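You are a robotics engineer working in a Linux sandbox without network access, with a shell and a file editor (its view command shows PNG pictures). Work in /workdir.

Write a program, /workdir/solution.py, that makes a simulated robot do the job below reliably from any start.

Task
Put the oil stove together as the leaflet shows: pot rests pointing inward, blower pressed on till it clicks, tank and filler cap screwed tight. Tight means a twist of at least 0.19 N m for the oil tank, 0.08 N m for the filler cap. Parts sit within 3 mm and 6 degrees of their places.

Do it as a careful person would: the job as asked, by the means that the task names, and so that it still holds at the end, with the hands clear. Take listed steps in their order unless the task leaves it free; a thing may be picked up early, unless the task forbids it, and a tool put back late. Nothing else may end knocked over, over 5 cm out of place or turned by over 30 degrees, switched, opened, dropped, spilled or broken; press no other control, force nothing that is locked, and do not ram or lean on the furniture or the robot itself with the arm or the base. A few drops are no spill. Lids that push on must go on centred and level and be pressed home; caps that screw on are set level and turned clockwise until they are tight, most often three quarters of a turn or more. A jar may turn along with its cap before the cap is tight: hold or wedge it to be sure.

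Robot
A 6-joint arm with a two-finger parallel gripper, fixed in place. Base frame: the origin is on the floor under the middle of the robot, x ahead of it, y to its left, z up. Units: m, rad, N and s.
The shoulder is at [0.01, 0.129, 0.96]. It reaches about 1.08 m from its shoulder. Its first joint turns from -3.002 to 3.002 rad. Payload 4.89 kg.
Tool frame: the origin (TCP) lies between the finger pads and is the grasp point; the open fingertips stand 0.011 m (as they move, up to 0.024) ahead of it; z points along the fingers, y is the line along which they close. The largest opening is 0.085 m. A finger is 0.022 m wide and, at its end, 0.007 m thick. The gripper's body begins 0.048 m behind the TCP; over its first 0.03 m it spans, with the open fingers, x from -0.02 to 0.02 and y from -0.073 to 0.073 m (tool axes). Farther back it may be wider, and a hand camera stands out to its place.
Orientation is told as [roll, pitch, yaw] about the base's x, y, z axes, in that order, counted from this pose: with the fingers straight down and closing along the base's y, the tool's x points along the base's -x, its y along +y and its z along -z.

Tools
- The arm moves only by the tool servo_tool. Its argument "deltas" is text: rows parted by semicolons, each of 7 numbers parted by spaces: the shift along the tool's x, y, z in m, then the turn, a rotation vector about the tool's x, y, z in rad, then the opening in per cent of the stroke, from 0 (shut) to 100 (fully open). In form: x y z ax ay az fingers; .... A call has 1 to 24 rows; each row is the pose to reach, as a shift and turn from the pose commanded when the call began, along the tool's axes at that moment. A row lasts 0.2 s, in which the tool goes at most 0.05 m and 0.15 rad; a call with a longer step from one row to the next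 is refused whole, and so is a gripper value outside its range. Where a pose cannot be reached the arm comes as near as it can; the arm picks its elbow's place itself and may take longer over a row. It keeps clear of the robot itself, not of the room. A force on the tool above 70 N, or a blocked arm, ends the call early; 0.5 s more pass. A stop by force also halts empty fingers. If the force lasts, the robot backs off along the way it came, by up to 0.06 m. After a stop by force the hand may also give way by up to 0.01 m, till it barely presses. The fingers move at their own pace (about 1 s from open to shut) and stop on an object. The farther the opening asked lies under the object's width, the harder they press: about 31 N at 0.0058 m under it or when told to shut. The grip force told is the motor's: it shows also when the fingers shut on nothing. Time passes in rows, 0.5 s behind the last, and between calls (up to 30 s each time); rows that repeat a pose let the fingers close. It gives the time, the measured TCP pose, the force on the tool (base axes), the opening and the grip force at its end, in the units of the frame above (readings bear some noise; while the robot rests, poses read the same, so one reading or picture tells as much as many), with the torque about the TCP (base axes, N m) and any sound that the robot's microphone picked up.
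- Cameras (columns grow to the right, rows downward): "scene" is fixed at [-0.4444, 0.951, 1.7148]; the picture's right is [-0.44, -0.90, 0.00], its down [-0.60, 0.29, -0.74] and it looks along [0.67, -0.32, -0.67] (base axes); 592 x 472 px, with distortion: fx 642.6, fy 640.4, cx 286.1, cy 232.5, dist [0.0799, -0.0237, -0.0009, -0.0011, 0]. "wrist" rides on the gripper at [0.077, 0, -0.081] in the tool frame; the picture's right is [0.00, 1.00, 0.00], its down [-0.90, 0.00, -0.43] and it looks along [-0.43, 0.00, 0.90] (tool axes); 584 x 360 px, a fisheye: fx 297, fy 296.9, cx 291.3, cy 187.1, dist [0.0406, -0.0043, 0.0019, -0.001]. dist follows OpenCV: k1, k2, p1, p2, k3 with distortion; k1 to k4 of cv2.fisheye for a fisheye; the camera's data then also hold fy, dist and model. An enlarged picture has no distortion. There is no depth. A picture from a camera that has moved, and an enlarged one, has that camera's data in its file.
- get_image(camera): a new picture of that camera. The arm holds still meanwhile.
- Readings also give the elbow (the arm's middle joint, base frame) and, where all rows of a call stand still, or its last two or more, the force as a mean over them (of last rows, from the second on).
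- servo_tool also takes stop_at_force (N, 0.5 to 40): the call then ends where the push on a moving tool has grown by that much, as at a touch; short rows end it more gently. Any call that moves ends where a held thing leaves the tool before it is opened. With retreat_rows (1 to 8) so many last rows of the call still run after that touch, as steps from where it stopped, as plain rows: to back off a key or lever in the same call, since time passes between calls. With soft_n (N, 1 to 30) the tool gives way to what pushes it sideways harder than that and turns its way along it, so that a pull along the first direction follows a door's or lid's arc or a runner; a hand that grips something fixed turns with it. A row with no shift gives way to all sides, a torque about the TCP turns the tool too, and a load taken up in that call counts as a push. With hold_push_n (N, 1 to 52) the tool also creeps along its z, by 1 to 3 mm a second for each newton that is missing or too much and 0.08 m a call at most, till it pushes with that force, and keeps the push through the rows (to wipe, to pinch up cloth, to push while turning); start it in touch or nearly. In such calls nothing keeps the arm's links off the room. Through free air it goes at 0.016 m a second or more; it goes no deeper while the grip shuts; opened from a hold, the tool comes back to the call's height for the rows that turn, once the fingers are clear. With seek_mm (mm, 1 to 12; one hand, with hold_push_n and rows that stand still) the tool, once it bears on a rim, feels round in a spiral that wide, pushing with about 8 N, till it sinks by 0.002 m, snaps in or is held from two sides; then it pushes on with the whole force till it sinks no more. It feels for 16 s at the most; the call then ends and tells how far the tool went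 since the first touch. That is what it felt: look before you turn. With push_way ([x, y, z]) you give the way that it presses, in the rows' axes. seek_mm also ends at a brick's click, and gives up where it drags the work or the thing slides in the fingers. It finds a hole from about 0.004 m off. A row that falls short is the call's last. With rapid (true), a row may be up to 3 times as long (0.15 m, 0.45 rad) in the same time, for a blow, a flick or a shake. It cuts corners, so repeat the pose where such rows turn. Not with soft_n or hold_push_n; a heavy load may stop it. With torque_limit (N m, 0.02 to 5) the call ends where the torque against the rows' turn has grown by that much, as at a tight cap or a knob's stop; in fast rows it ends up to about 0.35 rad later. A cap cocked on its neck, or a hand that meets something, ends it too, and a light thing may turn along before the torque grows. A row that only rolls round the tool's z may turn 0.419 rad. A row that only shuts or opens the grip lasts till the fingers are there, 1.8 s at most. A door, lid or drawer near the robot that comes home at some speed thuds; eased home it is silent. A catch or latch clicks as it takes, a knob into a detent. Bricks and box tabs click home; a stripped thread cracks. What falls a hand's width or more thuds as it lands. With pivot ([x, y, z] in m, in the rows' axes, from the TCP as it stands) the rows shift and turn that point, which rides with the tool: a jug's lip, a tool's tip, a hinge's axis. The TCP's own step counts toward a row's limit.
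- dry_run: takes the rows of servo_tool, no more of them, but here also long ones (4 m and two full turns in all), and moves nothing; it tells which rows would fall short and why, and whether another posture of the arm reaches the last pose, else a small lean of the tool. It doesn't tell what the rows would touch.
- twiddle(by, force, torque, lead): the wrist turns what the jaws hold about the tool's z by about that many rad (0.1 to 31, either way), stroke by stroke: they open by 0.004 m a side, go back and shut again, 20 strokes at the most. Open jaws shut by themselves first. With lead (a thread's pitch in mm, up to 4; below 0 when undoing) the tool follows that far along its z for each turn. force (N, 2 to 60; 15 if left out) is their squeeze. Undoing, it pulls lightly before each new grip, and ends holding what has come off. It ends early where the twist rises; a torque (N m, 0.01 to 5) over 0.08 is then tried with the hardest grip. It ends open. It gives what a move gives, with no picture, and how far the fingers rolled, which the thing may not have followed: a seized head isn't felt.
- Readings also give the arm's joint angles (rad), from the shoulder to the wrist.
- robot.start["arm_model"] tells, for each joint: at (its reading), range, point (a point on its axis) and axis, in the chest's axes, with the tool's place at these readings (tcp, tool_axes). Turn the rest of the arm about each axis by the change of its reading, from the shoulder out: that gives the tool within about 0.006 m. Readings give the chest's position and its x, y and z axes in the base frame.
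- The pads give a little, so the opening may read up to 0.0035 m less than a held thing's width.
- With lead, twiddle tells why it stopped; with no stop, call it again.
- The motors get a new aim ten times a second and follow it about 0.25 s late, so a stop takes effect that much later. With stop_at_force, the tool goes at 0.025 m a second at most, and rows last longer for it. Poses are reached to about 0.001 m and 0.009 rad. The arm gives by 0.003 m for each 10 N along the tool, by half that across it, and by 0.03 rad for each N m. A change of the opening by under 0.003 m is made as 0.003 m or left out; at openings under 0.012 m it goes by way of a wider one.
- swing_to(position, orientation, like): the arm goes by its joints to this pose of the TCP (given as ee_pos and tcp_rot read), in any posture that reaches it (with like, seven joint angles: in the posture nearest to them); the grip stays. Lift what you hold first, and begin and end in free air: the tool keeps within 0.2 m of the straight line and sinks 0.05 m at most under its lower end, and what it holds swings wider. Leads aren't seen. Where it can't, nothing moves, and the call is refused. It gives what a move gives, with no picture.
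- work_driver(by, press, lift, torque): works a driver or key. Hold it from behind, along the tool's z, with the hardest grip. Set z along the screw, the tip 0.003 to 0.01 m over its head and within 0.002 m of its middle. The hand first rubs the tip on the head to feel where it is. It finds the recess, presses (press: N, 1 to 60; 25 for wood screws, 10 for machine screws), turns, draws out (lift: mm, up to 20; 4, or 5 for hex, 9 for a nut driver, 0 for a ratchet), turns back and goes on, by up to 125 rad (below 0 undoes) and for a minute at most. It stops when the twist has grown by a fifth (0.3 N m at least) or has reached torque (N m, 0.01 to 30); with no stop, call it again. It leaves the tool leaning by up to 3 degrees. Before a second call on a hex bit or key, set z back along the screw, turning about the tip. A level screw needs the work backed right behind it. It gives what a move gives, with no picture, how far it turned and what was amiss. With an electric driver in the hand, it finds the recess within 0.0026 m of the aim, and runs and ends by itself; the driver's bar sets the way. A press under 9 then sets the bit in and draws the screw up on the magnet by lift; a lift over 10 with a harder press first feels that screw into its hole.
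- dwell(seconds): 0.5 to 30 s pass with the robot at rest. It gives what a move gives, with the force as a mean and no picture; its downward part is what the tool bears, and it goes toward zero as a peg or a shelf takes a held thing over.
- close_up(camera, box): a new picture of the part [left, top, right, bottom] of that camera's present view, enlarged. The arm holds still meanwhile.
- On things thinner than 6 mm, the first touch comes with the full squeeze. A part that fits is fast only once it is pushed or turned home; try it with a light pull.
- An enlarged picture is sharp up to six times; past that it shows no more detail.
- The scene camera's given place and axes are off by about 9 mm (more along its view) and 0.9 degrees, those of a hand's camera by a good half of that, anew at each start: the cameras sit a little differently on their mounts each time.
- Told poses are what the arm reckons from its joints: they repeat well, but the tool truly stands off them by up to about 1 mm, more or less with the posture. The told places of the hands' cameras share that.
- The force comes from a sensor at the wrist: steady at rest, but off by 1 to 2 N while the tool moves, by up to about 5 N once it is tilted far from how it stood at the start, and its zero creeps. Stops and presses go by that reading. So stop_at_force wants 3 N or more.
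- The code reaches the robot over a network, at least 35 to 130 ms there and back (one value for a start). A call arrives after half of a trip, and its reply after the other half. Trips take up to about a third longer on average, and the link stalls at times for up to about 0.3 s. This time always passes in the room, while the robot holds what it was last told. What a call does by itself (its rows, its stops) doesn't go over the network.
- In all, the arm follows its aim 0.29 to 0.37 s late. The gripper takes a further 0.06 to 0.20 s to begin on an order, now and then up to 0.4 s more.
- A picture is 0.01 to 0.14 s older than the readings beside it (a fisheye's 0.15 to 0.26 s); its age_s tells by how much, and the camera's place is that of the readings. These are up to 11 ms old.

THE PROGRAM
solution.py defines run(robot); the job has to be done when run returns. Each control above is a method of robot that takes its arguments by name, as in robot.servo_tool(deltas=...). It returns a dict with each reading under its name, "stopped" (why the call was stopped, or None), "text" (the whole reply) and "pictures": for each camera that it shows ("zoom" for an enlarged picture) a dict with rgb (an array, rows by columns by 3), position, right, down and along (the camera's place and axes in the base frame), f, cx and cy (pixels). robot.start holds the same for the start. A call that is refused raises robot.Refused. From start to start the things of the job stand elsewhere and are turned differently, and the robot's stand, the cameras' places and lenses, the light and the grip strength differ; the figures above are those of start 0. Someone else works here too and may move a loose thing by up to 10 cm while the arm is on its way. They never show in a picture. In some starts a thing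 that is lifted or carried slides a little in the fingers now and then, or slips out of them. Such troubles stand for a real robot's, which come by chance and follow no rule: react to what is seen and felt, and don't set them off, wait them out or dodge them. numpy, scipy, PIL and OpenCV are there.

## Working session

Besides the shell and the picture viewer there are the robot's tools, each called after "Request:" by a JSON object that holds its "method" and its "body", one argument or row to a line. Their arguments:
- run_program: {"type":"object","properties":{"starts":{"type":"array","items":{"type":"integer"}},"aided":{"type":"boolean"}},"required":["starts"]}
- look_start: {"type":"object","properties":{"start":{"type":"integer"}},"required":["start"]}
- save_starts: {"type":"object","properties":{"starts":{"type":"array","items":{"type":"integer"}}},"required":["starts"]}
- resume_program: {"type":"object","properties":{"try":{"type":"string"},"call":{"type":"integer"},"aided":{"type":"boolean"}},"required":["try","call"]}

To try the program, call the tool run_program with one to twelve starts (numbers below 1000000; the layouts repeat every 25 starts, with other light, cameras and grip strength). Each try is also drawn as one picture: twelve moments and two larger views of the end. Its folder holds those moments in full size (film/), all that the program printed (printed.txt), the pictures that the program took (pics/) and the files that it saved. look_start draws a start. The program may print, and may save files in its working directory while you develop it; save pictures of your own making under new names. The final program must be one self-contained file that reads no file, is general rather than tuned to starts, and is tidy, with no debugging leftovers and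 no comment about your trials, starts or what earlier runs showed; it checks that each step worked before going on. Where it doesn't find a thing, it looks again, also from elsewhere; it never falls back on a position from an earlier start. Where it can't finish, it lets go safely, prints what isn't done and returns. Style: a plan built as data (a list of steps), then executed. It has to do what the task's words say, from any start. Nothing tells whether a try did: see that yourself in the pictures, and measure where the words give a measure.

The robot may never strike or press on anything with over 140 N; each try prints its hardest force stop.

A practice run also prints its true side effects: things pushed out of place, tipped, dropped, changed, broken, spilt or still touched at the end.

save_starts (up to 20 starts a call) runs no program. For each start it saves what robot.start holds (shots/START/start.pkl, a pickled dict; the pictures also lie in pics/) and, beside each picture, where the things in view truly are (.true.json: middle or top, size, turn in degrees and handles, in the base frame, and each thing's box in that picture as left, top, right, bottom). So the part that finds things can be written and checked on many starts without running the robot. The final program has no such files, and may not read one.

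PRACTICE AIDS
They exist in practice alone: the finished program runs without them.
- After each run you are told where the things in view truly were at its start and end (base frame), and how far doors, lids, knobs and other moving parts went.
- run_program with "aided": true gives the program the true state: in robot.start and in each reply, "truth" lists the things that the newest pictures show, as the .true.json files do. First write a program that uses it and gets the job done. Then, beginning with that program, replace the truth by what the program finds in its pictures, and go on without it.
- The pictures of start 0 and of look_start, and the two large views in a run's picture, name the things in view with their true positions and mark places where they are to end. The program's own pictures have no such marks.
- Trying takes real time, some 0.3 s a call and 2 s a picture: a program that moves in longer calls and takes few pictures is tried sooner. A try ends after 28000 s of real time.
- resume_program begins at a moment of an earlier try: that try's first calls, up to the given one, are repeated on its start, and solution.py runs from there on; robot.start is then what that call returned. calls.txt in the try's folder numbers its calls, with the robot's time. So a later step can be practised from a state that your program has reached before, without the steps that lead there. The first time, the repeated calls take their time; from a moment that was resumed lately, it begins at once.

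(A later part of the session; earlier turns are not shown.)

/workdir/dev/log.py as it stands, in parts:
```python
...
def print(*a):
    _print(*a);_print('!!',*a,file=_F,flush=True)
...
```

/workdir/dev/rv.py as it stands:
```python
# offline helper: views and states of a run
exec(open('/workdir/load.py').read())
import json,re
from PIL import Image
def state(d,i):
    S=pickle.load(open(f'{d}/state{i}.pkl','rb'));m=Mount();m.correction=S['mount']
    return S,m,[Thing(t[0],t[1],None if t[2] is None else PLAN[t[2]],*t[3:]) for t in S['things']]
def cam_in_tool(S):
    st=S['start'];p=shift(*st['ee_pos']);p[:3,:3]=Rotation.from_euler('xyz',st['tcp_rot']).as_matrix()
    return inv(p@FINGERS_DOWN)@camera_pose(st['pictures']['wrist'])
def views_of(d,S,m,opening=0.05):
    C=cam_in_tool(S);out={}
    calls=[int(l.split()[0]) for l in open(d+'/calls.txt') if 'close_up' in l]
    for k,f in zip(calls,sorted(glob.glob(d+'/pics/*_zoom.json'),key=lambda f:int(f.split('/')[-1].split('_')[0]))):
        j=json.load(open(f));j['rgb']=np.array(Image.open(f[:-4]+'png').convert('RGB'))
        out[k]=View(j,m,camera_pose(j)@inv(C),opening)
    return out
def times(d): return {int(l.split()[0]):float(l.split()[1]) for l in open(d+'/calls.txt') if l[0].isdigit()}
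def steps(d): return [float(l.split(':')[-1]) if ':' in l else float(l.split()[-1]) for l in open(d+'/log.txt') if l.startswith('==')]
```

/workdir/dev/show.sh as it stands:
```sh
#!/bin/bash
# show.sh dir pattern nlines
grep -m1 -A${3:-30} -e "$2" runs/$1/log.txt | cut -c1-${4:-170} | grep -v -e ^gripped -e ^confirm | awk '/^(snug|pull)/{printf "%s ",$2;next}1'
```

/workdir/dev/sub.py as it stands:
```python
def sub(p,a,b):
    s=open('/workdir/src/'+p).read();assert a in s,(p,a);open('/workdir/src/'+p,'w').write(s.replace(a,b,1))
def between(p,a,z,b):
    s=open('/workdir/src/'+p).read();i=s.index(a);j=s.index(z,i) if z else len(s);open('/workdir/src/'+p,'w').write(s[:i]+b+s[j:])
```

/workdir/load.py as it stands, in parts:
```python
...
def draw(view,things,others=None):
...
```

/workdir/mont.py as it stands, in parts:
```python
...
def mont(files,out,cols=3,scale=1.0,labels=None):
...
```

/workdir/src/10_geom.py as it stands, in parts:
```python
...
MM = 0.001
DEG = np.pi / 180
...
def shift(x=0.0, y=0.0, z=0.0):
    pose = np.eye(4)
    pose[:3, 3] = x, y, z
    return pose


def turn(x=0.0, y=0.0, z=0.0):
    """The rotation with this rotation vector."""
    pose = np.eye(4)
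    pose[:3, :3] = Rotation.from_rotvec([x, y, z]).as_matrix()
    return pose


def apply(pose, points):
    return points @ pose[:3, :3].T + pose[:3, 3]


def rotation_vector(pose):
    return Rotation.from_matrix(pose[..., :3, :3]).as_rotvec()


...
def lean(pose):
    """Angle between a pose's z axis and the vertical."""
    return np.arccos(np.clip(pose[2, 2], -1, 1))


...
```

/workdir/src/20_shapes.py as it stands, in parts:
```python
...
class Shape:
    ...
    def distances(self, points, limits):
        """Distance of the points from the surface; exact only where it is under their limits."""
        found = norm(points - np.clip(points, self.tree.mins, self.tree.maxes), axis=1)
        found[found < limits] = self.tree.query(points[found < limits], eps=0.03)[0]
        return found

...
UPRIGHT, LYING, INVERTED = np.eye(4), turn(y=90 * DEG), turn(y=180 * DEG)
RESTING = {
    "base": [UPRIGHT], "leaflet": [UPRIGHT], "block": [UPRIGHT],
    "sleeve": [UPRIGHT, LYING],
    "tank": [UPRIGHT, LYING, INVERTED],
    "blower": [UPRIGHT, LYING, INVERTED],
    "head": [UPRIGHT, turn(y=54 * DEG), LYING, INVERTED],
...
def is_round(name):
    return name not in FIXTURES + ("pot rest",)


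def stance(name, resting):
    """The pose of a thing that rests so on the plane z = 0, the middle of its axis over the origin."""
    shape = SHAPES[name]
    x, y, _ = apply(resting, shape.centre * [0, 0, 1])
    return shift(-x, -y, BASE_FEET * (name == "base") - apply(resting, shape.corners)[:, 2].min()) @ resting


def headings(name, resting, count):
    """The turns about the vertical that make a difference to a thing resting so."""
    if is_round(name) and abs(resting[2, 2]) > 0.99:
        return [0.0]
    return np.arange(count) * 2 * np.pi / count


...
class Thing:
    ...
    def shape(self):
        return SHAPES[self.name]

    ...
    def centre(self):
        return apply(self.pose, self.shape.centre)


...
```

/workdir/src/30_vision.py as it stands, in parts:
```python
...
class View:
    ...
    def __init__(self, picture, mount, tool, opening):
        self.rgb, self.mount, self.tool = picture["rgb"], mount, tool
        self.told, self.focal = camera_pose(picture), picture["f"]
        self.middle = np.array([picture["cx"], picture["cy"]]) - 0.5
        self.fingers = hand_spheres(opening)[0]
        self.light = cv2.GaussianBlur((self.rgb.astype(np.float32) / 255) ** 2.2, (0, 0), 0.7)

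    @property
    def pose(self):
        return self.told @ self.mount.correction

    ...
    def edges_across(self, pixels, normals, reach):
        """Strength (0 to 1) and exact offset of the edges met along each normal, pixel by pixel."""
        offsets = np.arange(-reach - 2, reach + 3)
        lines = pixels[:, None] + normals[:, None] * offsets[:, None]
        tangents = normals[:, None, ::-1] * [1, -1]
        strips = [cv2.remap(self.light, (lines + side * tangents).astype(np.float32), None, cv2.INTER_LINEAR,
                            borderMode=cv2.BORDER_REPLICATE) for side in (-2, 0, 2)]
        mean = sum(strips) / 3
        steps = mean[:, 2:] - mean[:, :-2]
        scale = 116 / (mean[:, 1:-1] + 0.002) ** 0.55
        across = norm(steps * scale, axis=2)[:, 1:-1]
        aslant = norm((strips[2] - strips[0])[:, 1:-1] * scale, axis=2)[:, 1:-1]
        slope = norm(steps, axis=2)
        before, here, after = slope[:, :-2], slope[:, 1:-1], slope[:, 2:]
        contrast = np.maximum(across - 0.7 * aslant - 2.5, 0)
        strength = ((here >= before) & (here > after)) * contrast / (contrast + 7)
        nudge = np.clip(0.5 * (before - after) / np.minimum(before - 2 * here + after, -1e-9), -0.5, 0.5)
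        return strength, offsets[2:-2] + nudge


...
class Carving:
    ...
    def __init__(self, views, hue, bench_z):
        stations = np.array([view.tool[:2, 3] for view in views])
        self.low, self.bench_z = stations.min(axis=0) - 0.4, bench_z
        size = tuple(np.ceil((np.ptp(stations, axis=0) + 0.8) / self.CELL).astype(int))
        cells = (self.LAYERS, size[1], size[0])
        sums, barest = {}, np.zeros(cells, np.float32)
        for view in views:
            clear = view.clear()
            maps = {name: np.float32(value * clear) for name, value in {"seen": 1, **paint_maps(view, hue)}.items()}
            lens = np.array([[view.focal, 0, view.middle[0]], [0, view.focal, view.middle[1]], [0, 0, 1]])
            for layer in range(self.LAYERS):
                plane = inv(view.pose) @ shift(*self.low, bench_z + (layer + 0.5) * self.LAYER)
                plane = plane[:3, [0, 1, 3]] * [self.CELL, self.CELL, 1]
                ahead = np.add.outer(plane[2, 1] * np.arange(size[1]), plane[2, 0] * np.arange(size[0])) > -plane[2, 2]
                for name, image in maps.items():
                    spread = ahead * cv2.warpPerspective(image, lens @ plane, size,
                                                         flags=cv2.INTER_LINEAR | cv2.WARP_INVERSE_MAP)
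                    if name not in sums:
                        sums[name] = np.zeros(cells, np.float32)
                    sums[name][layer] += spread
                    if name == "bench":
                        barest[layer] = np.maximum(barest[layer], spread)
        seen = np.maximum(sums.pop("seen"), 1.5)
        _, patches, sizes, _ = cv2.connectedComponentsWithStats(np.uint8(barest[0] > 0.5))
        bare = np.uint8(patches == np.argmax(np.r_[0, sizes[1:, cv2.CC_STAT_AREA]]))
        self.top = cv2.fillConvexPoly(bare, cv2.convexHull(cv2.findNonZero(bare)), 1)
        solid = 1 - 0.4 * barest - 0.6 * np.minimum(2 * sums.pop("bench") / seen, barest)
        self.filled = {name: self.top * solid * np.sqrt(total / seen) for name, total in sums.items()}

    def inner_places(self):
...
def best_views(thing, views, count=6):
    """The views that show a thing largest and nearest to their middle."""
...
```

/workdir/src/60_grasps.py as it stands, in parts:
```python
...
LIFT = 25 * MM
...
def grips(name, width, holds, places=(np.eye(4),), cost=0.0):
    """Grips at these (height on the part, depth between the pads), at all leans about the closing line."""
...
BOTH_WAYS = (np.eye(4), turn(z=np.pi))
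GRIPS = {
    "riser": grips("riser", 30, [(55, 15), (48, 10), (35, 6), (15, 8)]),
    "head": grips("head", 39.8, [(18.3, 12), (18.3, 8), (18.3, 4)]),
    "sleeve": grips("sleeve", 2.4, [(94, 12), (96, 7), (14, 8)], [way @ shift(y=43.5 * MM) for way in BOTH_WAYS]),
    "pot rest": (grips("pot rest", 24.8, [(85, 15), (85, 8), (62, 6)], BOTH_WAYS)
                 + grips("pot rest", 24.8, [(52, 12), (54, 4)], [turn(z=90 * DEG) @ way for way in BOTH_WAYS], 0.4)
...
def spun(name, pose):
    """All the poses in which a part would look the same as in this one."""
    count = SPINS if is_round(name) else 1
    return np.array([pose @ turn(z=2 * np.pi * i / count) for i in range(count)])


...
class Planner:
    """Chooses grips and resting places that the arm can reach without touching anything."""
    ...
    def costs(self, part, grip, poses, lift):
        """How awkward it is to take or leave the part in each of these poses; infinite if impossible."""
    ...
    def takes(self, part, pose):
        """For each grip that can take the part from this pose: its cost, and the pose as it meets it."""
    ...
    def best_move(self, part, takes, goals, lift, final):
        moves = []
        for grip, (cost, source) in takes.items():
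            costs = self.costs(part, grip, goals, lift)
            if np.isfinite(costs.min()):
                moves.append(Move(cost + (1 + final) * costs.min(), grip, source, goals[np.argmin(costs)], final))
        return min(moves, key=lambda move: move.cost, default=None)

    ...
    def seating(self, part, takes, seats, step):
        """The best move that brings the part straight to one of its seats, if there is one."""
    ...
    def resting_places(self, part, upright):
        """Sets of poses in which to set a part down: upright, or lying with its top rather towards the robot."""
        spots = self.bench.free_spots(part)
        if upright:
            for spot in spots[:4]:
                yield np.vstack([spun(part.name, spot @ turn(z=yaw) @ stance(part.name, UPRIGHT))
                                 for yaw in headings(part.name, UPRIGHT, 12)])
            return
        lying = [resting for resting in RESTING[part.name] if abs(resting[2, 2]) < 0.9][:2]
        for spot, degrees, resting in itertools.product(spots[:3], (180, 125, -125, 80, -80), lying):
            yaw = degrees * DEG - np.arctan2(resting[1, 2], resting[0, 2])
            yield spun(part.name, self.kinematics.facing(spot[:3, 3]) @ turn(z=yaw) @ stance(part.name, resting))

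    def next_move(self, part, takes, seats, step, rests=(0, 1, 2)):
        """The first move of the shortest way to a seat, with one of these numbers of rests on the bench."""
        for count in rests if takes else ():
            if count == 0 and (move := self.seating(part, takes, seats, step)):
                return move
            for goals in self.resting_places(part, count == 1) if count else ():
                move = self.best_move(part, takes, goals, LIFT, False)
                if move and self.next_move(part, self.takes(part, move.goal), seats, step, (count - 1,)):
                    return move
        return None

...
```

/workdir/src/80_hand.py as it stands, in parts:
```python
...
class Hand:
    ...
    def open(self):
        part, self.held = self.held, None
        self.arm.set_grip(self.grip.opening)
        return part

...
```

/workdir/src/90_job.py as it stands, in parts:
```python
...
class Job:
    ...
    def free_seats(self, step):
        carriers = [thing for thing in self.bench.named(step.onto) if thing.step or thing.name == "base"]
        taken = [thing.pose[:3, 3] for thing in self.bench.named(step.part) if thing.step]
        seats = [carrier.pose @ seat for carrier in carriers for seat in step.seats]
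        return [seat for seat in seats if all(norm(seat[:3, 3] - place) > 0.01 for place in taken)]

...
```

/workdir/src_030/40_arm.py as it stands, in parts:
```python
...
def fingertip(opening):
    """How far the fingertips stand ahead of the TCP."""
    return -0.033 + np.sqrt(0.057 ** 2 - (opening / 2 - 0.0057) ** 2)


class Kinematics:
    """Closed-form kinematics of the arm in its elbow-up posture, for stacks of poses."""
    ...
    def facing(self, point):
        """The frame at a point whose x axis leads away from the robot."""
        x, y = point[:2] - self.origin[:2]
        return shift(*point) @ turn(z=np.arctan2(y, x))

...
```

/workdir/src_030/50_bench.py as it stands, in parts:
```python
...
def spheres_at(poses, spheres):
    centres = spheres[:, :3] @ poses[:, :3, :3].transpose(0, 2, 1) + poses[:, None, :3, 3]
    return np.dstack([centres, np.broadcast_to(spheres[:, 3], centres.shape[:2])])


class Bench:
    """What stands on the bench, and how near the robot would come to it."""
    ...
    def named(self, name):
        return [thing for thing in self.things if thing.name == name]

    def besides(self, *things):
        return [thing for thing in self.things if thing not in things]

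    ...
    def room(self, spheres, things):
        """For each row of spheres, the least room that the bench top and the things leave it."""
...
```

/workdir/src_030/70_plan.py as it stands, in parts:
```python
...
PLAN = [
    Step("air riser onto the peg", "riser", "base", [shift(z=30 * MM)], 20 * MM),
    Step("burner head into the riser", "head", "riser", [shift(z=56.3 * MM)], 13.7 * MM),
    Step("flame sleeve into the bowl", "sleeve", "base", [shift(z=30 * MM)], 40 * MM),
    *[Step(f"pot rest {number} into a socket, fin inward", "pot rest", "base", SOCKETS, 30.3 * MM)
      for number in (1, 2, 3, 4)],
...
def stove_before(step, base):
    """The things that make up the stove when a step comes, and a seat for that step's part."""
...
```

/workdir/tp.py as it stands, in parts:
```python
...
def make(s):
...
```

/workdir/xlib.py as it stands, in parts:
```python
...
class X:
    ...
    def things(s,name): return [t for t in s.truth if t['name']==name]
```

Request:
{"method": "run_program", "body": {
  "starts": [66,67,68,69,70,71,72,73,74,75,76,77]
}}

```text
start 66: the simulator could not run this start; take another

start 67: the program ran to its end; ended at 579 s after 266 calls; force stops 0; side effects: none; picture: runs/033_start67/film.png
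truly, at the start (base frame, m): stove base middle [0.547, -0.341, 0.791], turned -170.0 degrees; air riser middle [0.972, -0.167, 0.775], turned 171.0 degrees; brass burner head middle [0.876, -0.043, 0.753], turned -43.0 degrees; flame sleeve middle [0.863, -0.219, 0.794], turned 75.0 degrees; pot rest middle [0.402, -0.441, 0.774], turned 84.0 degrees; pot rest middle [0.271, -0.653, 0.795], turned 96.0 degrees; pot rest middle [0.452, -0.793, 0.795], turned 125.0 degrees; pot rest middle [0.685, -0.578, 0.795], turned -23.0 degrees; battery blower middle [0.81, 0.048, 0.767], turned -165.0 degrees; oil tank middle [0.733, -0.066, 0.768], turned -71.0 degrees; filler cap middle [0.245, -0.484, 0.747], turned -63.0 degrees; pot rest block middle [0.38, -0.606, 0.758], turned -45.0 degrees
truly, at the end (base frame, m): stove base middle [0.547, -0.341, 0.791], turned -170.0 degrees; air riser middle [0.547, -0.341, 0.807], turned 139.0 degrees; brass burner head middle [0.547, -0.34, 0.842], turned -78.0 degrees; flame sleeve middle [0.548, -0.341, 0.826], turned 49.0 degrees; pot rest middle [0.402, -0.441, 0.774], turned 84.0 degrees; pot rest middle [0.486, -0.352, 0.852], turned -170.0 degrees; pot rest middle [0.536, -0.28, 0.852], turned 100.0 degrees; pot rest middle [0.558, -0.403, 0.852], turned -80.0 degrees; battery blower middle [0.81, 0.048, 0.767], turned -165.0 degrees; oil tank middle [0.733, -0.066, 0.768], turned -71.0 degrees; filler cap middle [0.245, -0.484, 0.747], turned -63.0 degrees
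pot rest 4 into a socket, fin inward: the arm cannot get at the pot rest
pot rest 4 into a socket, fin inward: the arm cannot get at the pot rest
pot rest 4 into a socket, fin inward: the arm cannot get at the pot rest
pot rest 4 into a socket, fin inward: the arm cannot get at the pot rest
pot rest 4 into a socket, fin inward: the arm cannot get at the pot rest
pot rest 4 into a socket, fin inward: the arm cannot get at the pot rest
pot rest 4 into a socket, fin inward: the arm cannot get at the pot rest
pot rest 4 into a socket, fin inward: the arm cannot get at the pot rest
Not done: pot rest 4 into a socket, fin inward; blower pressed onto the spigot; oil tank screwed onto the valve; filler cap screwed onto the tank

start 68: the simulator could not run this start; take another

start 69: the simulator could not run this start; take another

start 70: the simulator could not run this start; take another

start 71: the simulator could not run this start; take another

start 72: the simulator could not run this start; take another

start 73: the program ran to its end; ended at 814 s after 367 calls; force stops 0; side effects: none; picture: runs/033_start73/film.png
truly, at the start (base frame, m): stove base middle [0.612, 0.433, 0.791], turned -39.0 degrees; air riser middle [0.359, 0.77, 0.775], turned 154.0 degrees; brass burner head middle [0.504, 0.72, 0.753], turned -11.0 degrees; flame sleeve middle [0.208, 0.732, 0.794], turned -69.0 degrees; pot rest middle [0.663, 0.121, 0.795], turned -103.0 degrees; pot rest middle [0.565, 0.178, 0.795], turned -28.0 degrees; pot rest middle [0.817, 0.054, 0.795], turned 106.0 degrees; pot rest middle [0.923, 0.353, 0.795], turned 98.0 degrees; battery blower middle [0.414, 0.621, 0.767], turned -152.0 degrees; oil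 tank middle [0.295, 0.463, 0.768], turned 143.0 degrees; filler cap middle [0.744, 0.027, 0.747], turned -104.0 degrees
truly, at the end (base frame, m): stove base middle [0.612, 0.433, 0.791], turned -39.0 degrees; air riser middle [0.611, 0.433, 0.807], turned 107.0 degrees; brass burner head middle [0.611, 0.433, 0.842], turned -30.0 degrees; flame sleeve middle [0.612, 0.432, 0.826], turned -107.0 degrees; pot rest middle [0.66, 0.393, 0.852], turned -38.0 degrees; pot rest middle [0.563, 0.471, 0.852], turned 141.0 degrees; pot rest middle [0.573, 0.384, 0.852], turned -129.0 degrees; pot rest middle [0.651, 0.481, 0.852], turned 51.0 degrees; battery blower middle [0.483, 0.536, 0.813], turned -144.0 degrees; oil tank middle [0.74, 0.33, 0.882], turned -38.0 degrees; filler cap middle [0.74, 0.33, 0.926], turned -99.0 degrees
The stove is put together.

start 74: the simulator could not run this start; take another

start 75: the simulator could not run this start; take another

start 76: the simulator could not run this start; take another

start 77: the simulator could not run this start; take another
```

```bash
cd /workdir; df -h /workdir /tmp | cat; free -m; ps aux --sort=-%mem | head -5 | cut -c1-160; ls -d runs/033*; du -sh runs; sed -n 1,14p runs/033_start67/log.txt | cut -c1-260; dev/show.sh 033_start67 '== pot rest 4' 14 200
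```

```text
Filesystem      Size  Used Avail Use% Mounted on
/dev/vda        252G  3.1G   79G   4% /
/dev/vda        252G  3.1G   79G   4% /
               total        used        free      shared  buff/cache   available
Mem:            3984         303        3754          13         101        3680
Swap:              0           0           0
USER       PID %CPU %MEM    VSZ   RSS TTY      STAT START   TIME COMMAND
root         1  0.4  0.3  66104 13684 ?        S<Ll 10:12   1:35 /process_api --firecracker-init --addr 0.0.0.0:2024 --max-ws-buffer-size 32768 --block-local-co
agent    27109  0.0  0.1   7112  4232 ?        R    16:01   0:00 ps aux --sort=-%mem
agent    27111  0.0  0.0   7696  3400 ?        S    16:01   0:00 cut -c1-160
runs/033_start66
runs/033_start67
runs/033_start68
runs/033_start69
runs/033_start70
runs/033_start71
runs/033_start72
runs/033_start73
runs/033_start74
runs/033_start75
runs/033_start76
runs/033_start77
1.6G	runs
confirm base [0.824 0.707]
calibrated [0.814 0.816 0.873 0.781 0.834 0.877] <546.6 -341.1 742.2 mm -0.0 -0.1 -169.8 deg> <3.2 1.2 -8.9 mm 0.2 -0.2 0.2 deg>
found leaflet False <794.1 -573.8 744.0 mm 0.1 0.0 -43.7 deg>
found block False <378.7 -605.7 741.0 mm 0.0 0.0 135.0 deg>
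found sleeve False <862.0 -219.3 740.5 mm -0.0 0.0 3.7 deg>
found tank False <717.2 -21.8 767.6 mm 55.4 77.1 -55.4 deg>
found blower False <849.4 58.8 766.9 mm 119.3 15.6 -119.3 deg>
found head False <874.8 -43.2 740.6 mm -0.0 0.0 -1.0 deg>
found pot rest False <268.3 -631.0 741.2 mm -0.0 -0.0 -83.9 deg> <438.6 -774.7 741.2 mm -0.0 0.0 -55.4 deg> <384.0 -493.5 753.0 mm -82.1 -60.1 -82.1 deg> <704.4 -586.4 740.6 mm 0.1 0.0 156.6 deg>
found riser False <971.0 -167.0 740.8 mm 0.0 0.0 10.8 deg>
found cap False <245.1 -483.9 742.1 mm -0.0 -0.0 -8.8 deg>
missing [] #1
== air riser onto the peg : 84.3
move True <971.0 -167.0 740.8 mm 0.0 0.0 -19.2 deg> <-1.4 0.0 63.1 mm 0.0 170.0 0.0 deg> <546.6 -341.1 772.2 mm -0.1 -0.0 -49.8 deg>
== pot rest 4 into a socket, fin inward : 372.5
!! pot rest 4 into a socket, fin inward: the arm cannot get at the pot rest
missing [] #40
!! pot rest 4 into a socket, fin inward: the arm cannot get at the pot rest
missing [] #41
!! pot rest 4 into a socket, fin inward: the arm cannot get at the pot rest
missing [] #42
!! pot rest 4 into a socket, fin inward: the arm cannot get at the pot rest
missing [] #43
!! pot rest 4 into a socket, fin inward: the arm cannot get at the pot rest
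missing [] #44
!! pot rest 4 into a socket, fin inward: the arm cannot get at the pot rest
missing [] #45
!! pot rest 4 into a socket, fin inward: the arm cannot get at the pot rest
missing [] #46
```

View /workdir/runs/033_start67/film.png

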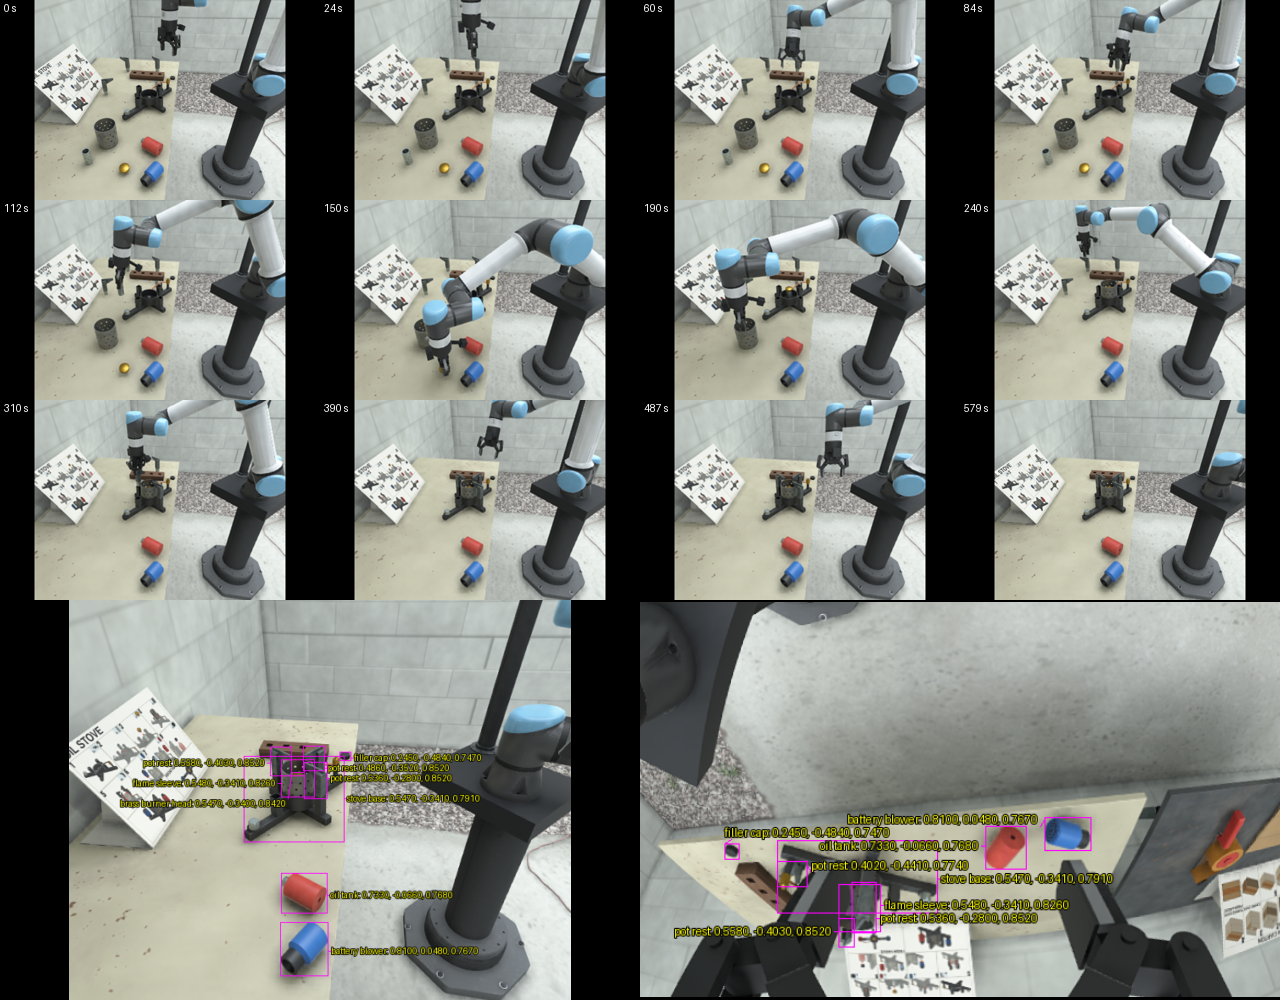

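```bash
cd /workdir && for s in 66 68 72 77; do echo "$s: $(ls runs/033_start$s | tr '\n' ' ' | cut -c1-200)"; tail -n 2 runs/033_start$s/calls.txt runs/033_start$s/log.txt runs/033_start$s/printed.txt 2>/dev/null | cut -c1-150; done; stat -c '%n %y' runs/033_start*/ | cut -c1-40
cat > t17.py <<'E'
exec(open('dev/rv.py').read())
d='runs/033_start67'
for i in (0,3,6):
    S,m,T=state(d,i);K=Kinematics(S['start']);B=Bench(K,S['z'],T);B.inner=S['inner'];P=Planner(B)
    p=[t for t in T if t.name=='pot rest' and lean(t.pose)>.5][0]
    tk=P.takes(p,p.pose);print(i,[(round(c,2),(g.tool[:3,3]*1000).round(),round(g.width*1000),round(np.arccos(-(s@g.tool)[2,2])/DEG)) for g,(c,s) in tk.items()])
S,m,T=state(d,0);V=views_of(d,S,m,.085);p=[t for t in T if t.name=='pot rest' and lean(t.pose)>.5][0]
mont([draw(v,[p],T) for v in best_views(p,[V[k] for k in sorted(V)[:15]],3)],'v/m.jpg',3,.8)
E
python3 t17.py
```

```text
66: log.txt pics printed.txt solution.py trace.txt 
==> runs/033_start66/log.txt <==
confirm base [0.782 0.693]
calibrated [0.772 0.816 0.847 0.725 0.807 0.825] <533.4 471.4 741.2 mm 0.0 -0.0 -45.3 deg> <3.9 -1.8 2.3 mm 0.2 -0.1 -0.5 deg>

==> runs/033_start66/printed.txt <==
68: log.txt pics printed.txt solution.py trace.txt 
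==> runs/033_start68/log.txt <==
calibrated [0.803 0.759 0.847 0.836 0.8 0.819] <658.6 487.2 740.5 mm -0.0 -0.0 45.9 deg> <-3.8 5.9 16.8 mm -0.1 -0.2 -0.0 deg>
found leaflet False <750.6 699.4 742.0 mm -0.1 0.0 44.1 deg>

==> runs/033_start68/printed.txt <==
72: log.txt pics printed.txt solution.py trace.txt 
==> runs/033_start72/log.txt <==
confirm base [0.838 0.715]
calibrated [0.788 0.88 0.89 0.785 0.842 0.886] <523.9 539.2 741.2 mm 0.0 -0.0 -44.9 deg> <-0.9 4.0 -3.7 mm 0.5 0.2 0.3 deg>

==> runs/033_start72/printed.txt <==
77: log.txt pics printed.txt solution.py trace.txt 
==> runs/033_start77/log.txt <==
found sleeve False <432.6 807.7 740.9 mm -0.0 0.0 6.4 deg>
found tank False <256.4 870.9 768.8 mm -57.0 76.4 56.9 deg>

==> runs/033_start77/printed.txt <==
runs/033_start66/ 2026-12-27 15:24:17.73
runs/033_start67/ 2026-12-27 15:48:30.79
runs/033_start68/ 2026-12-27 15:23:50.93
runs/033_start69/ 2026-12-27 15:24:53.12
runs/033_start70/ 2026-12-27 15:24:20.80
runs/033_start71/ 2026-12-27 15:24:20.92
runs/033_start72/ 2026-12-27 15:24:19.98
runs/033_start73/ 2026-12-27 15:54:36.38
runs/033_start74/ 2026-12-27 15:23:51.79
runs/033_start75/ 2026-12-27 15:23:52.95
runs/033_start76/ 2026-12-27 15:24:48.30
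runs/033_start77/ 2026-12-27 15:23:50.25
0 [(np.float64(0.72), array([15.,  0., 80.]), 25, 20), (np.float64(0.95), array([14.,  0., 77.]), 25, 30), (np.float64(1.06), array([14., -0., 77.]), 25, 30), (np.float64(0.82), array([15., -0., 80.]), 25, 20), (np.float64(0.54), array([17.,  0., 65.]), 25, 10), (np.float64(0.29), array([18.,  0., 62.]), 25, 0), (np.float64(0.49), array([17.,  0., 59.]), 25, 10), (np.float64(0.7), array([17.,  0., 56.]), 25, 20), (np.float64(0.92), array([15.,  0., 53.]), 25, 30), (np.float64(1.14), array([13.,  0., 51.]), 25, 40), (np.float64(1.02), array([15., -0., 53.]), 25, 30), (np.float64(0.8), array([17., -0., 56.]), 25, 20), (np.float64(0.58), array([17., -0., 59.]), 25, 10), (np.float64(0.37), array([18., -0., 62.]), 25, 0), (np.float64(0.61), array([17., -0., 65.]), 25, 10)]
3 [(np.float64(0.72), array([15.,  0., 80.]), 25, 20), (np.float64(0.95), array([14.,  0., 77.]), 25, 30), (np.float64(1.06), array([14., -0., 77.]), 25, 30), (np.float64(0.82), array([15., -0., 80.]), 25, 20), (np.float64(0.54), array([17.,  0., 65.]), 25, 10), (np.float64(0.29), array([18.,  0., 62.]), 25, 0), (np.float64(0.49), array([17.,  0., 59.]), 25, 10), (np.float64(0.7), array([17.,  0., 56.]), 25, 20), (np.float64(0.92), array([15.,  0., 53.]), 25, 30), (np.float64(1.14), array([13.,  0., 51.]), 25, 40), (np.float64(1.02), array([15., -0., 53.]), 25, 30), (np.float64(0.8), array([17., -0., 56.]), 25, 20), (np.float64(0.58), array([17., -0., 59.]), 25, 10), (np.float64(0.37), array([18., -0., 62.]), 25, 0), (np.float64(0.61), array([17., -0., 65.]), 25, 10)]
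6 [(np.float64(0.72), array([15.,  0., 80.]), 25, 20), (np.float64(0.95), array([14.,  0., 77.]), 25, 30), (np.float64(1.06), array([14., -0., 77.]), 25, 30), (np.float64(0.82), array([15., -0., 80.]), 25, 20), (np.float64(0.49), array([17.,  0., 59.]), 25, 10), (np.float64(0.7), array([17.,  0., 56.]), 25, 20), (np.float64(0.92), array([15.,  0., 53.]), 25, 30), (np.float64(1.14), array([13.,  0., 51.]), 25, 40), (np.float64(1.02), array([15., -0., 53.]), 25, 30), (np.float64(0.8), array([17., -0., 56.]), 25, 20), (np.float64(0.58), array([17., -0., 59.]), 25, 10), (np.float64(0.37), array([18., -0., 62.]), 25, 0)]
```

View /workdir/v/m.jpg

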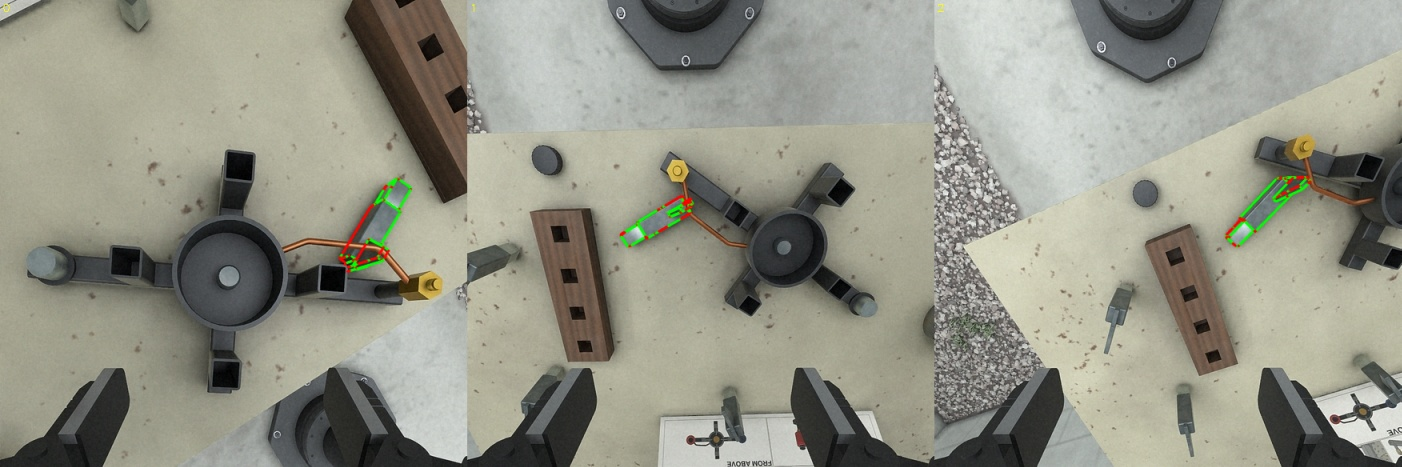

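```bash
cd /workdir && PYTHONPATH=dev python3 - <<'E'
from sub import *
sub('30_vision.py','''        self.light = cv2.GaussianBlur((self.rgb.astype(np.float32) / 255) ** 2.2, (0, 0), 0.7)
''','''        self.light = np.uint16(65535 * cv2.GaussianBlur((np.float32(self.rgb) / 255) ** 2.2, (0, 0), 0.7))
''')
sub('30_vision.py','borderMode=cv2.BORDER_REPLICATE) for side','borderMode=cv2.BORDER_REPLICATE) / np.float32(65535) for side')
sub('30_vision.py','''        self.filled = {name: self.top * solid * np.sqrt(total / seen) for name, total in sums.items()}
''','''        self.filled = {name: self.top * solid * np.sqrt(sums.pop(name) / seen) for name in list(sums)}
''')
sub('60_grasps.py','''        lying = [resting for resting in RESTING[part.name] if abs(resting[2, 2]) < 0.9][:2]
''','''        lying = [resting for resting in RESTING[part.name] if abs(resting[2, 2]) < 0.9][:3]
''')
E
python3 t18.py | tail -7; cat > tq.py <<'E'
# planner coverage for fallen parts
import sys
src=open('tp.py').read().split("if __name__")[0];exec(src)
def trial(s,si,ri,rng):
    j=make(s);B=j.bench;step=PLAN[si];base=B.named('base')[0]
    stove,seat=stove_before(step,base)
    for t,st in zip(stove[1:],PLAN):
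        B.things.remove([x for x in B.named(t.name) if not x.step][0]);t.step=st;B.things.append(t)
    p=[x for x in B.named(step.part) if not x.step][0];o=p.centre.copy()
    for _ in range(200):
        xy=o[:2]+(base.centre[:2]-o[:2])*rng.uniform(0,.6)+rng.normal(0,.06,2)
        p.pose=shift(*xy,.74)@turn(z=rng.uniform(0,6.28))@stance(p.name,RESTING[p.name][ri])
        if B.room(spheres_at(p.pose[None]+shift(z=.0)*0,p.shape.spheres)+[0,0,0,0],B.besides(p))[0]>-1e-4 and min(t.shape.distances(apply(inv(t.pose),apply(p.pose,p.shape.skin)),1).min() for t in B.besides(p))>2*MM and norm(B.inner-xy,axis=1).min()<.05: break
    tk=j.planner.takes(p,p.pose);r='notake' if not tk else 'noplan'
    for c in (0,1,2):
        if tk and j.planner.next_move(p,tk,j.free_seats(step),step,(c,)): r=str(c);break
    return r,norm(p.centre[:2]-B.kinematics.origin[:2]),j,p
if __name__=='__main__':
  for si in map(int,sys.argv[2:]):
    for ri in range(1,len(RESTING[PLAN[si].part])):
        out=[];t0=time.time()
        for k in range(int(sys.argv[1])):
            r,d,_,_=trial((k*7+ri)%25,si,ri,np.random.default_rng(k+100*ri));out.append(r if len(r)==1 else '%s(%d:%.2f)'%(r,k,d))
        print(PLAN[si].part,(rotation_vector(RESTING[PLAN[si].part][ri])/DEG).round(),' '.join(out),'%.0fs'%(time.time()-t0),flush=True)
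E
(timeout 560 python3 tq.py 10 0 1 2 9 > tq_a.txt 2>&1 &); timeout 560 python3 tq.py 10 6 7 8 > tq_b.txt 2>&1; sleep 5; cat tq_a.txt tq_b.txt
```

```text
(398, 344)
base 262 MB peak 243 now 15.1s
calib 262 MB peak 243 now 15.7s
leaflet 262 MB peak 251 now 23.9s
sleeve 262 MB peak 252 now 29.0s
pot rest 262 MB peak 252 now 58.0s
takes 262 MB peak 252 now 59.3s
riser [ 0. 90.  0.] 2 0 0 0 1 2 1 0 0 2 72s
head [ 0. 54.  0.] 0 0 0 0 0 0 0 0 0 notake(9:0.68) 13s
head [ 0. 90.  0.] 2 0 0 0 0 2 2 0 0 0 33s
head [  0. 180.   0.] noplan(0:0.69) notake(1:0.74) noplan(2:0.76) noplan(3:0.52) noplan(4:0.91) noplan(5:0.74) noplan(6:0.67) noplan(7:0.78) noplan(8:0.54) noplan(9:0.52) 21s
sleeve [ 0. 90.  0.] notake(0:0.94) notake(1:0.98) 1 0 0 notake(5:0.95) notake(6:0.85) 0 0 notake(9:0.86) 3s
cap [ 0. 90.  0.] notake(0:0.74) 0 2 0 2 notake(5:0.97) 2 0 2 2 74s
pot rest [90.  0.  0.] 1 2 notake(2:0.85) 2 1 notake(5:1.04) 1 1 1 1 10s
pot rest [-90.   0.   0.] 2 notake(1:0.62) 1 2 1 2 2 2 1 2 12s
pot rest [  0. -90.   0.] 1 2 1 0 2 1 1 1 2 2 13s
pot rest [ 0. 64.  0.] noplan(0:0.53) notake(1:1.00) 0 noplan(3:0.82) noplan(4:0.57) 1 notake(6:0.95) noplan(7:0.92) 0 1 20s
blower [ 0. 90.  0.] 2 1 0 0 0 0 2 0 0 0 39s
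blower [  0. 180.   0.] 2 2 2 2 2 2 2 2 2 2 85s
tank [ 0. 90.  0.] 1 0 2 0 2 0 1 1 1 2 57s
tank [  0. 180.   0.] 2 2 2 2 2 2 2 2 2 2 58s
```

```bash
cd /workdir && cat > tr.py <<'E'
exec(open('tq.py').read().split("if __name__=='__main__':\n  for si")[0])
def why(si,ri,k):
    r,d,j,p=trial((k*7+ri)%25,si,ri,np.random.default_rng(k+100*ri));B=j.bench;K=B.kinematics
    f=inv(K.facing(p.centre))@p.pose
    out='%s %d %s d=%.2f axis %.0f'%(p.name,k,r,d,np.arctan2(f[1,2],f[0,2])/DEG)
    for nm,T in [('alone',[]),('leaflet',B.named('leaflet'))]:
        out+=' %s:%d'%(nm,len(Planner(Bench(K,B.z,T)).takes(p,p.pose)))
    near=sorted((t.shape.distances(apply(inv(t.pose),apply(p.pose,p.shape.skin)),1).min(),t.name) for t in B.besides(p))[0]
    tk=j.planner.takes(p,p.pose)
    print(out,'near %.3f %s'%near,[(round(g.width*1e3),round(g.tool[2,3]*1e3),round(np.arctan2(-g.tool[0,2],-g.tool[2,2])/DEG)) for g in tk][:12])
for k in (0,1,5,6,9): why(2,1,k)
for k in (0,3,4,7,1,6): why(6,4,k)
why(6,1,2);why(6,2,1);why(1,1,9);why(1,3,0);why(1,3,3);why(9,1,0);why(9,1,5)
print(sorted({round(np.arctan2(-g.tool[0,2],-g.tool[2,2])/DEG) for g in GRIPS['sleeve']}))
for w in (24.8,5.8):
  print(sorted({(round((g.tool@shift(z=fingertip(g.width)))[2,3]*1e3/15),round(np.arctan2(-g.tool[0,2],-g.tool[2,2])/DEG)) for g in GRIPS['pot rest'] if abs(g.width*1e3-w)<1 and g.tool[1,1]>.9}))
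E
python3 tr.py; cat tq_a.txt | tail -1
```

```text
sleeve 0 notake d=0.94 axis -44 alone:12 leaflet:12 near 0.053 base []
sleeve 1 notake d=0.98 axis 66 alone:12 leaflet:12 near 0.038 tank []
sleeve 5 notake d=0.95 axis -152 alone:12 leaflet:12 near 0.029 base []
sleeve 6 notake d=0.85 axis 3 alone:12 leaflet:12 near 0.016 base []
sleeve 9 notake d=0.86 axis -154 alone:12 leaflet:12 near 0.053 tank []
pot rest 0 noplan d=0.53 axis 91 alone:86 leaflet:86 near 0.041 base [(25, 84, -100), (25, 85, -90), (25, 86, -80), (25, 88, -70), (25, 89, -60), (25, 91, -50), (25, 92, -40), (25, 92, -30), (25, 93, -20), (25, 92, -30), (25, 92, -40), (25, 91, -50)]
pot rest 3 noplan d=0.82 axis -68 alone:66 leaflet:66 near 0.056 base [(25, 84, -100), (25, 85, -90), (25, 86, -80), (25, 88, -70), (25, 89, -60), (25, 91, -50), (25, 92, -40), (25, 92, -30), (25, 92, -30), (25, 92, -40), (25, 91, -50), (25, 89, -60)]
pot rest 4 noplan d=0.57 axis 40 alone:94 leaflet:94 near 0.033 cap [(25, 81, -120), (25, 82, -110), (25, 84, -100), (25, 85, -90), (25, 86, -80), (25, 88, -70), (25, 89, -60), (25, 91, -50), (25, 92, -40), (25, 91, -50), (25, 89, -60), (25, 88, -70)]
pot rest 7 noplan d=0.92 axis 156 alone:40 leaflet:40 near 0.026 cap [(25, 91, -50), (25, 92, -40), (25, 92, -40), (25, 91, -50), (25, 89, -60), (25, 95, -50), (25, 97, -40), (25, 97, -40), (25, 95, -50), (25, 93, -60), (25, 77, -30), (25, 75, -40)]
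pot rest 1 notake d=1.00 axis -90 alone:0 leaflet:0 near 0.043 base []
pot rest 6 notake d=0.95 axis -79 alone:0 leaflet:0 near 0.050 base []
pot rest 2 notake d=0.85 axis 82 alone:18 leaflet:18 near 0.003 base []
pot rest 1 notake d=0.62 axis -84 alone:20 leaflet:20 near 0.007 base []
head 9 notake d=0.68 axis 53 alone:66 leaflet:66 near 0.007 base []
head 0 noplan d=0.69 axis 28 alone:5 leaflet:5 near 0.059 base [(40, 0, -180), (40, 0, -170), (40, 1, -160), (40, 1, 160), (40, 0, 170)]
head 3 noplan d=0.52 axis 48 alone:5 leaflet:5 near 0.108 base [(40, 0, -180), (40, 0, -170), (40, 1, -160), (40, 1, 160), (40, 0, 170)]
cap 0 notake d=0.74 axis -26 alone:87 leaflet:87 near 0.003 base []
cap 5 notake d=0.97 axis 152 alone:51 leaflet:51 near 0.073 base []
[-180, -170, -160, -150, -30, -20, -10, 0, 10, 20, 30, 150, 160, 170, 180]
[(4, -150), (4, -140), (4, -130), (4, -120), (4, -110), (4, -100), (4, -90), (4, -80), (4, -70), (4, -60), (4, -50), (4, -40), (4, -30), (4, -20), (4, -10), (4, 0), (4, 10), (4, 20), (4, 30), (4, 70), (4, 80), (4, 90), (4, 100), (4, 110), (4, 120), (4, 130), (4, 140), (4, 150), (5, -180), (5, -170), (5, -160), (5, -80), (5, -70), (5, -60), (5, -50), (5, -40), (5, -30), (5, -20), (5, -10), (5, 0), (5, 10), (5, 20), (5, 30), (5, 40), (5, 50), (5, 60), (5, 70), (5, 160), (5, 170), (6, -150), (6, -140), (6, -130), (6, -120), (6, -110), (6, -100), (6, -90), (6, -80), (6, 80), (6, 90), (6, 100), (6, 110), (6, 120), (6, 130), (6, 140), (6, 150), (7, -150), (7, 150)]
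[(6, -60), (6, -50), (6, -40), (6, -30), (6, -20), (6, -10), (6, 0), (6, 10), (6, 20), (6, 30), (6, 40), (6, 50), (6, 60), (6, 70), (7, 70), (7, 80), (7, 90), (7, 100), (7, 110), (7, 120), (7, 130), (7, 140), (7, 150), (7, 160), (7, 170)]
cap [  0. 180.   0.] 2 2 2 2 notake(4:0.63) 2 2 2 2 2 151s
```

```bash
cd /workdir && PYTHONPATH=dev python3 - <<'E'
from sub import *
sub('60_grasps.py','seats, step, (count - 1,)):','seats, step, range(count)):')
sub('60_grasps.py','''    "head": grips("head", 39.8, [(18.3, 12), (18.3, 8), (18.3, 4)]),
    "sleeve": grips("sleeve", 2.4, [(94, 12), (96, 7), (14, 8)], [way @ shift(y=43.5 * MM) for way in BOTH_WAYS]),
''','''    "head": grips("head", 39.8, [(18.3, 12), (18.3, 8), (18.3, 4)]) + grips("head", 21.2, [(0, 4)], cost=0.8),
    "sleeve": (grips("sleeve", 2.4, [(94, 12), (96, 7)], [way @ shift(y=43.5 * MM) for way in BOTH_WAYS])
               + grips("sleeve", 5, [(108, 13)], [way @ shift(y=42.3 * MM) for way in BOTH_WAYS], 0.7)),
''')
E
cat > ts.py <<'E'
exec(open('tq.py').read().split("if __name__=='__main__':\n  for si")[0])
L=lambda g:round(np.arctan2(-g.tool[0,2],-g.tool[2,2])/DEG)
print([L(g) for g in GRIPS['sleeve'] if g.width>.004],[L(g) for g in GRIPS['head'] if g.width<.03])
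for k in (0,4):
    r,d,j,p=trial((k*7+4)%25,6,4,np.random.default_rng(k+400));P=j.planner;tk=P.takes(p,p.pose);seats=j.free_seats(PLAN[6]);print(r,len(seats))
    print('seat grips',[(round(g.width*1e3),L(g)) for g in GRIPS['pot rest'] if np.isfinite(P.costs(p,g,np.array(seats),.036)).any()][:20])
    for goals in P.resting_places(p,True):
        m=P.best_move(p,tk,goals,LIFT,False);print(m and (L(m.grip),m.goal[:3,3],len(P.takes(p,m.goal))))
E
python3 ts.py
```

```text
[-50, -40, -30, -20, -10, 0, 10, 20, 30, 40, 50, 50, 40, 30, 20, 10, 0, -10, -20, -30, -40, -50] [-180, -170, -160, -150, -140, -130, -120, -110, -100, -90, 90, 100, 110, 120, 130, 140, 150, 160, 170]
noplan 1
seat grips [(25, 30), (25, 20), (25, 10), (25, 0), (25, -10), (25, 30), (25, 20), (25, 10), (25, 0), (25, -10), (25, 20), (25, 10), (25, 0), (25, -10), (6, 30), (6, 20), (6, 10), (6, 0), (6, -10), (6, -20)]
(-20, array([0.56, 0.26, 0.74]), 73)
(-20, array([0.4 , 0.42, 0.74]), 72)
(-20, array([0.24, 0.68, 0.74]), 66)
(-20, array([0.4 , 0.52, 0.74]), 66)
noplan 1
seat grips [(25, 30), (25, 20), (25, 10), (25, 0), (25, -10), (25, 30), (25, 20), (25, 10), (25, 0), (25, -10), (25, 20), (25, 10), (25, 0), (25, -10), (6, 30), (6, 20), (6, 10), (6, 0), (6, -10), (6, 20)]
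(-40, array([ 0.18, -0.58,  0.74]), 69)
(-40, array([ 0.28, -0.56,  0.74]), 56)
(-40, array([ 0.36, -0.5 ,  0.74]), 61)
(-40, array([ 0.62, -0.5 ,  0.74]), 61)
```

```bash
cd /workdir && cat >> ts.py <<'E'
    t2=P.takes(p,m.goal);print([(round(g.width*1e3),L(g),g.blind) for g in t2 if np.isfinite(P.costs(p,g,np.array(seats),.036)).any()][:12],P.seating(p,t2,seats,PLAN[6]) is None,(m.goal[:3,3],rotation_vector(m.goal)/DEG))
E
python3 ts.py | tail -1
```

```text
[(6, 20, np.True_)] True (array([ 0.62, -0.5 ,  0.74]), array([  0.,   0., -60.]))
```

```bash
cd /workdir && PYTHONPATH=dev python3 - <<'E'
from sub import *
sub('60_grasps.py','''                yield np.vstack([spun(part.name, spot @ turn(z=yaw) @ stance(part.name, UPRIGHT))
                                 for yaw in headings(part.name, UPRIGHT, 12)])
''','''                poses = np.vstack([spun(part.name, spot @ turn(z=yaw) @ stance(part.name, UPRIGHT))
                                   for yaw in headings(part.name, UPRIGHT, 12)])
                yield from [poses] if is_round(part.name) else [poses, *poses[::2, None]]
''')
s=open('/workdir/tq.py').read()
s=s.replace("    tk=j.planner.takes(p,p.pose);r=","""    if ROLL:
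        d=base.centre[:2]-xy;d/=norm(d)
        for _ in range(100):
            q=shift(*d*.002)@p.pose
            if min(t.shape.distances(apply(inv(t.pose),apply(q,p.shape.skin)),.01).min() for t in B.besides(p))<2*MM: break
            p.pose=q
    tk=j.planner.takes(p,p.pose);r=""").replace("def trial","import os;ROLL=os.environ.get('ROLL')\ndef trial")
open('/workdir/tq.py','w').write(s)
E
(timeout 570 python3 tq.py 10 1 2 6 > tq_a.txt 2>&1 &); ROLL=1 timeout 570 python3 tq.py 10 0 1 2 6 7 8 > tq_b.txt 2>&1; cat tq_a.txt; echo; cat tq_b.txt
```

```text
head [ 0. 54.  0.] 0 0 0 0 0 0 0 0 0 notake(9:0.68) 16s
head [ 0. 90.  0.] 2 0 0 0 0 2 2 0 0 0 19s
head [  0. 180.   0.] 2 notake(1:0.74) 2 2 2 2 2 2 2 2 42s
sleeve [ 0. 90.  0.] 0 0 0 0 0 0 1 0 0 0 5s
pot rest [90.  0.  0.] 1 2 notake(2:0.85) 2 1 notake(5:1.04) 1 1 1 1 10s
pot rest [-90.   0.   0.] 2 notake(1:0.62) 1 2 1 2 2 2 1 2 11s
pot rest [  0. -90.   0.] 1 2 1 0 2 1 1 1 2 2 12s
pot rest [ 0. 64.  0.] 1 notake(1:1.00) 0 1 1 1 notake(6:0.95) 1 0 1 13s

riser [ 0. 90.  0.] notake(0:0.72) 2 notake(2:0.84) 2 2 notake(5:0.89) 0 notake(7:0.66) 2 0 68s
head [ 0. 54.  0.] notake(0:0.82) 0 0 0 notake(4:0.72) 0 0 notake(7:0.68) notake(8:0.73) notake(9:0.68) 22s
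head [ 0. 90.  0.] 2 2 2 0 0 2 2 notake(7:0.82) 0 2 28s
head [  0. 180.   0.] 2 notake(1:0.74) 2 notake(3:0.63) 2 2 2 notake(7:0.75) notake(8:0.62) 2 37s
sleeve [ 0. 90.  0.] 0 0 1 0 0 0 notake(6:0.84) 1 0 0 13s
pot rest [90.  0.  0.] 1 2 notake(2:0.85) notake(3:0.78) 1 notake(5:0.92) notake(6:0.70) notake(7:0.78) notake(8:0.68) 1 6s
pot rest [-90.   0.   0.] 2 notake(1:0.63) 1 2 2 notake(5:0.78) notake(6:0.83) 1 1 2 9s
pot rest [  0. -90.   0.] 1 0 0 0 2 notake(5:0.70) 2 notake(7:0.77) notake(8:0.76) 2 10s
pot rest [ 0. 64.  0.] 1 notake(1:0.96) 0 notake(3:0.74) noplan(4:0.67) 0 1 1 0 0 9s
blower [ 0. 90.  0.] notake(0:0.84) 1 0 0 0 0 2 0 0 0 28s
blower [  0. 180.   0.] 2 2 2 2 2 2 2 2 2 2 48s
tank [ 0. 90.  0.] 1 1 2 2 2 0 2 2 1 2 72s
tank [  0. 180.   0.] 2 2 2 2 2 noplan(5:0.85) 2 2 2 2 93s
```

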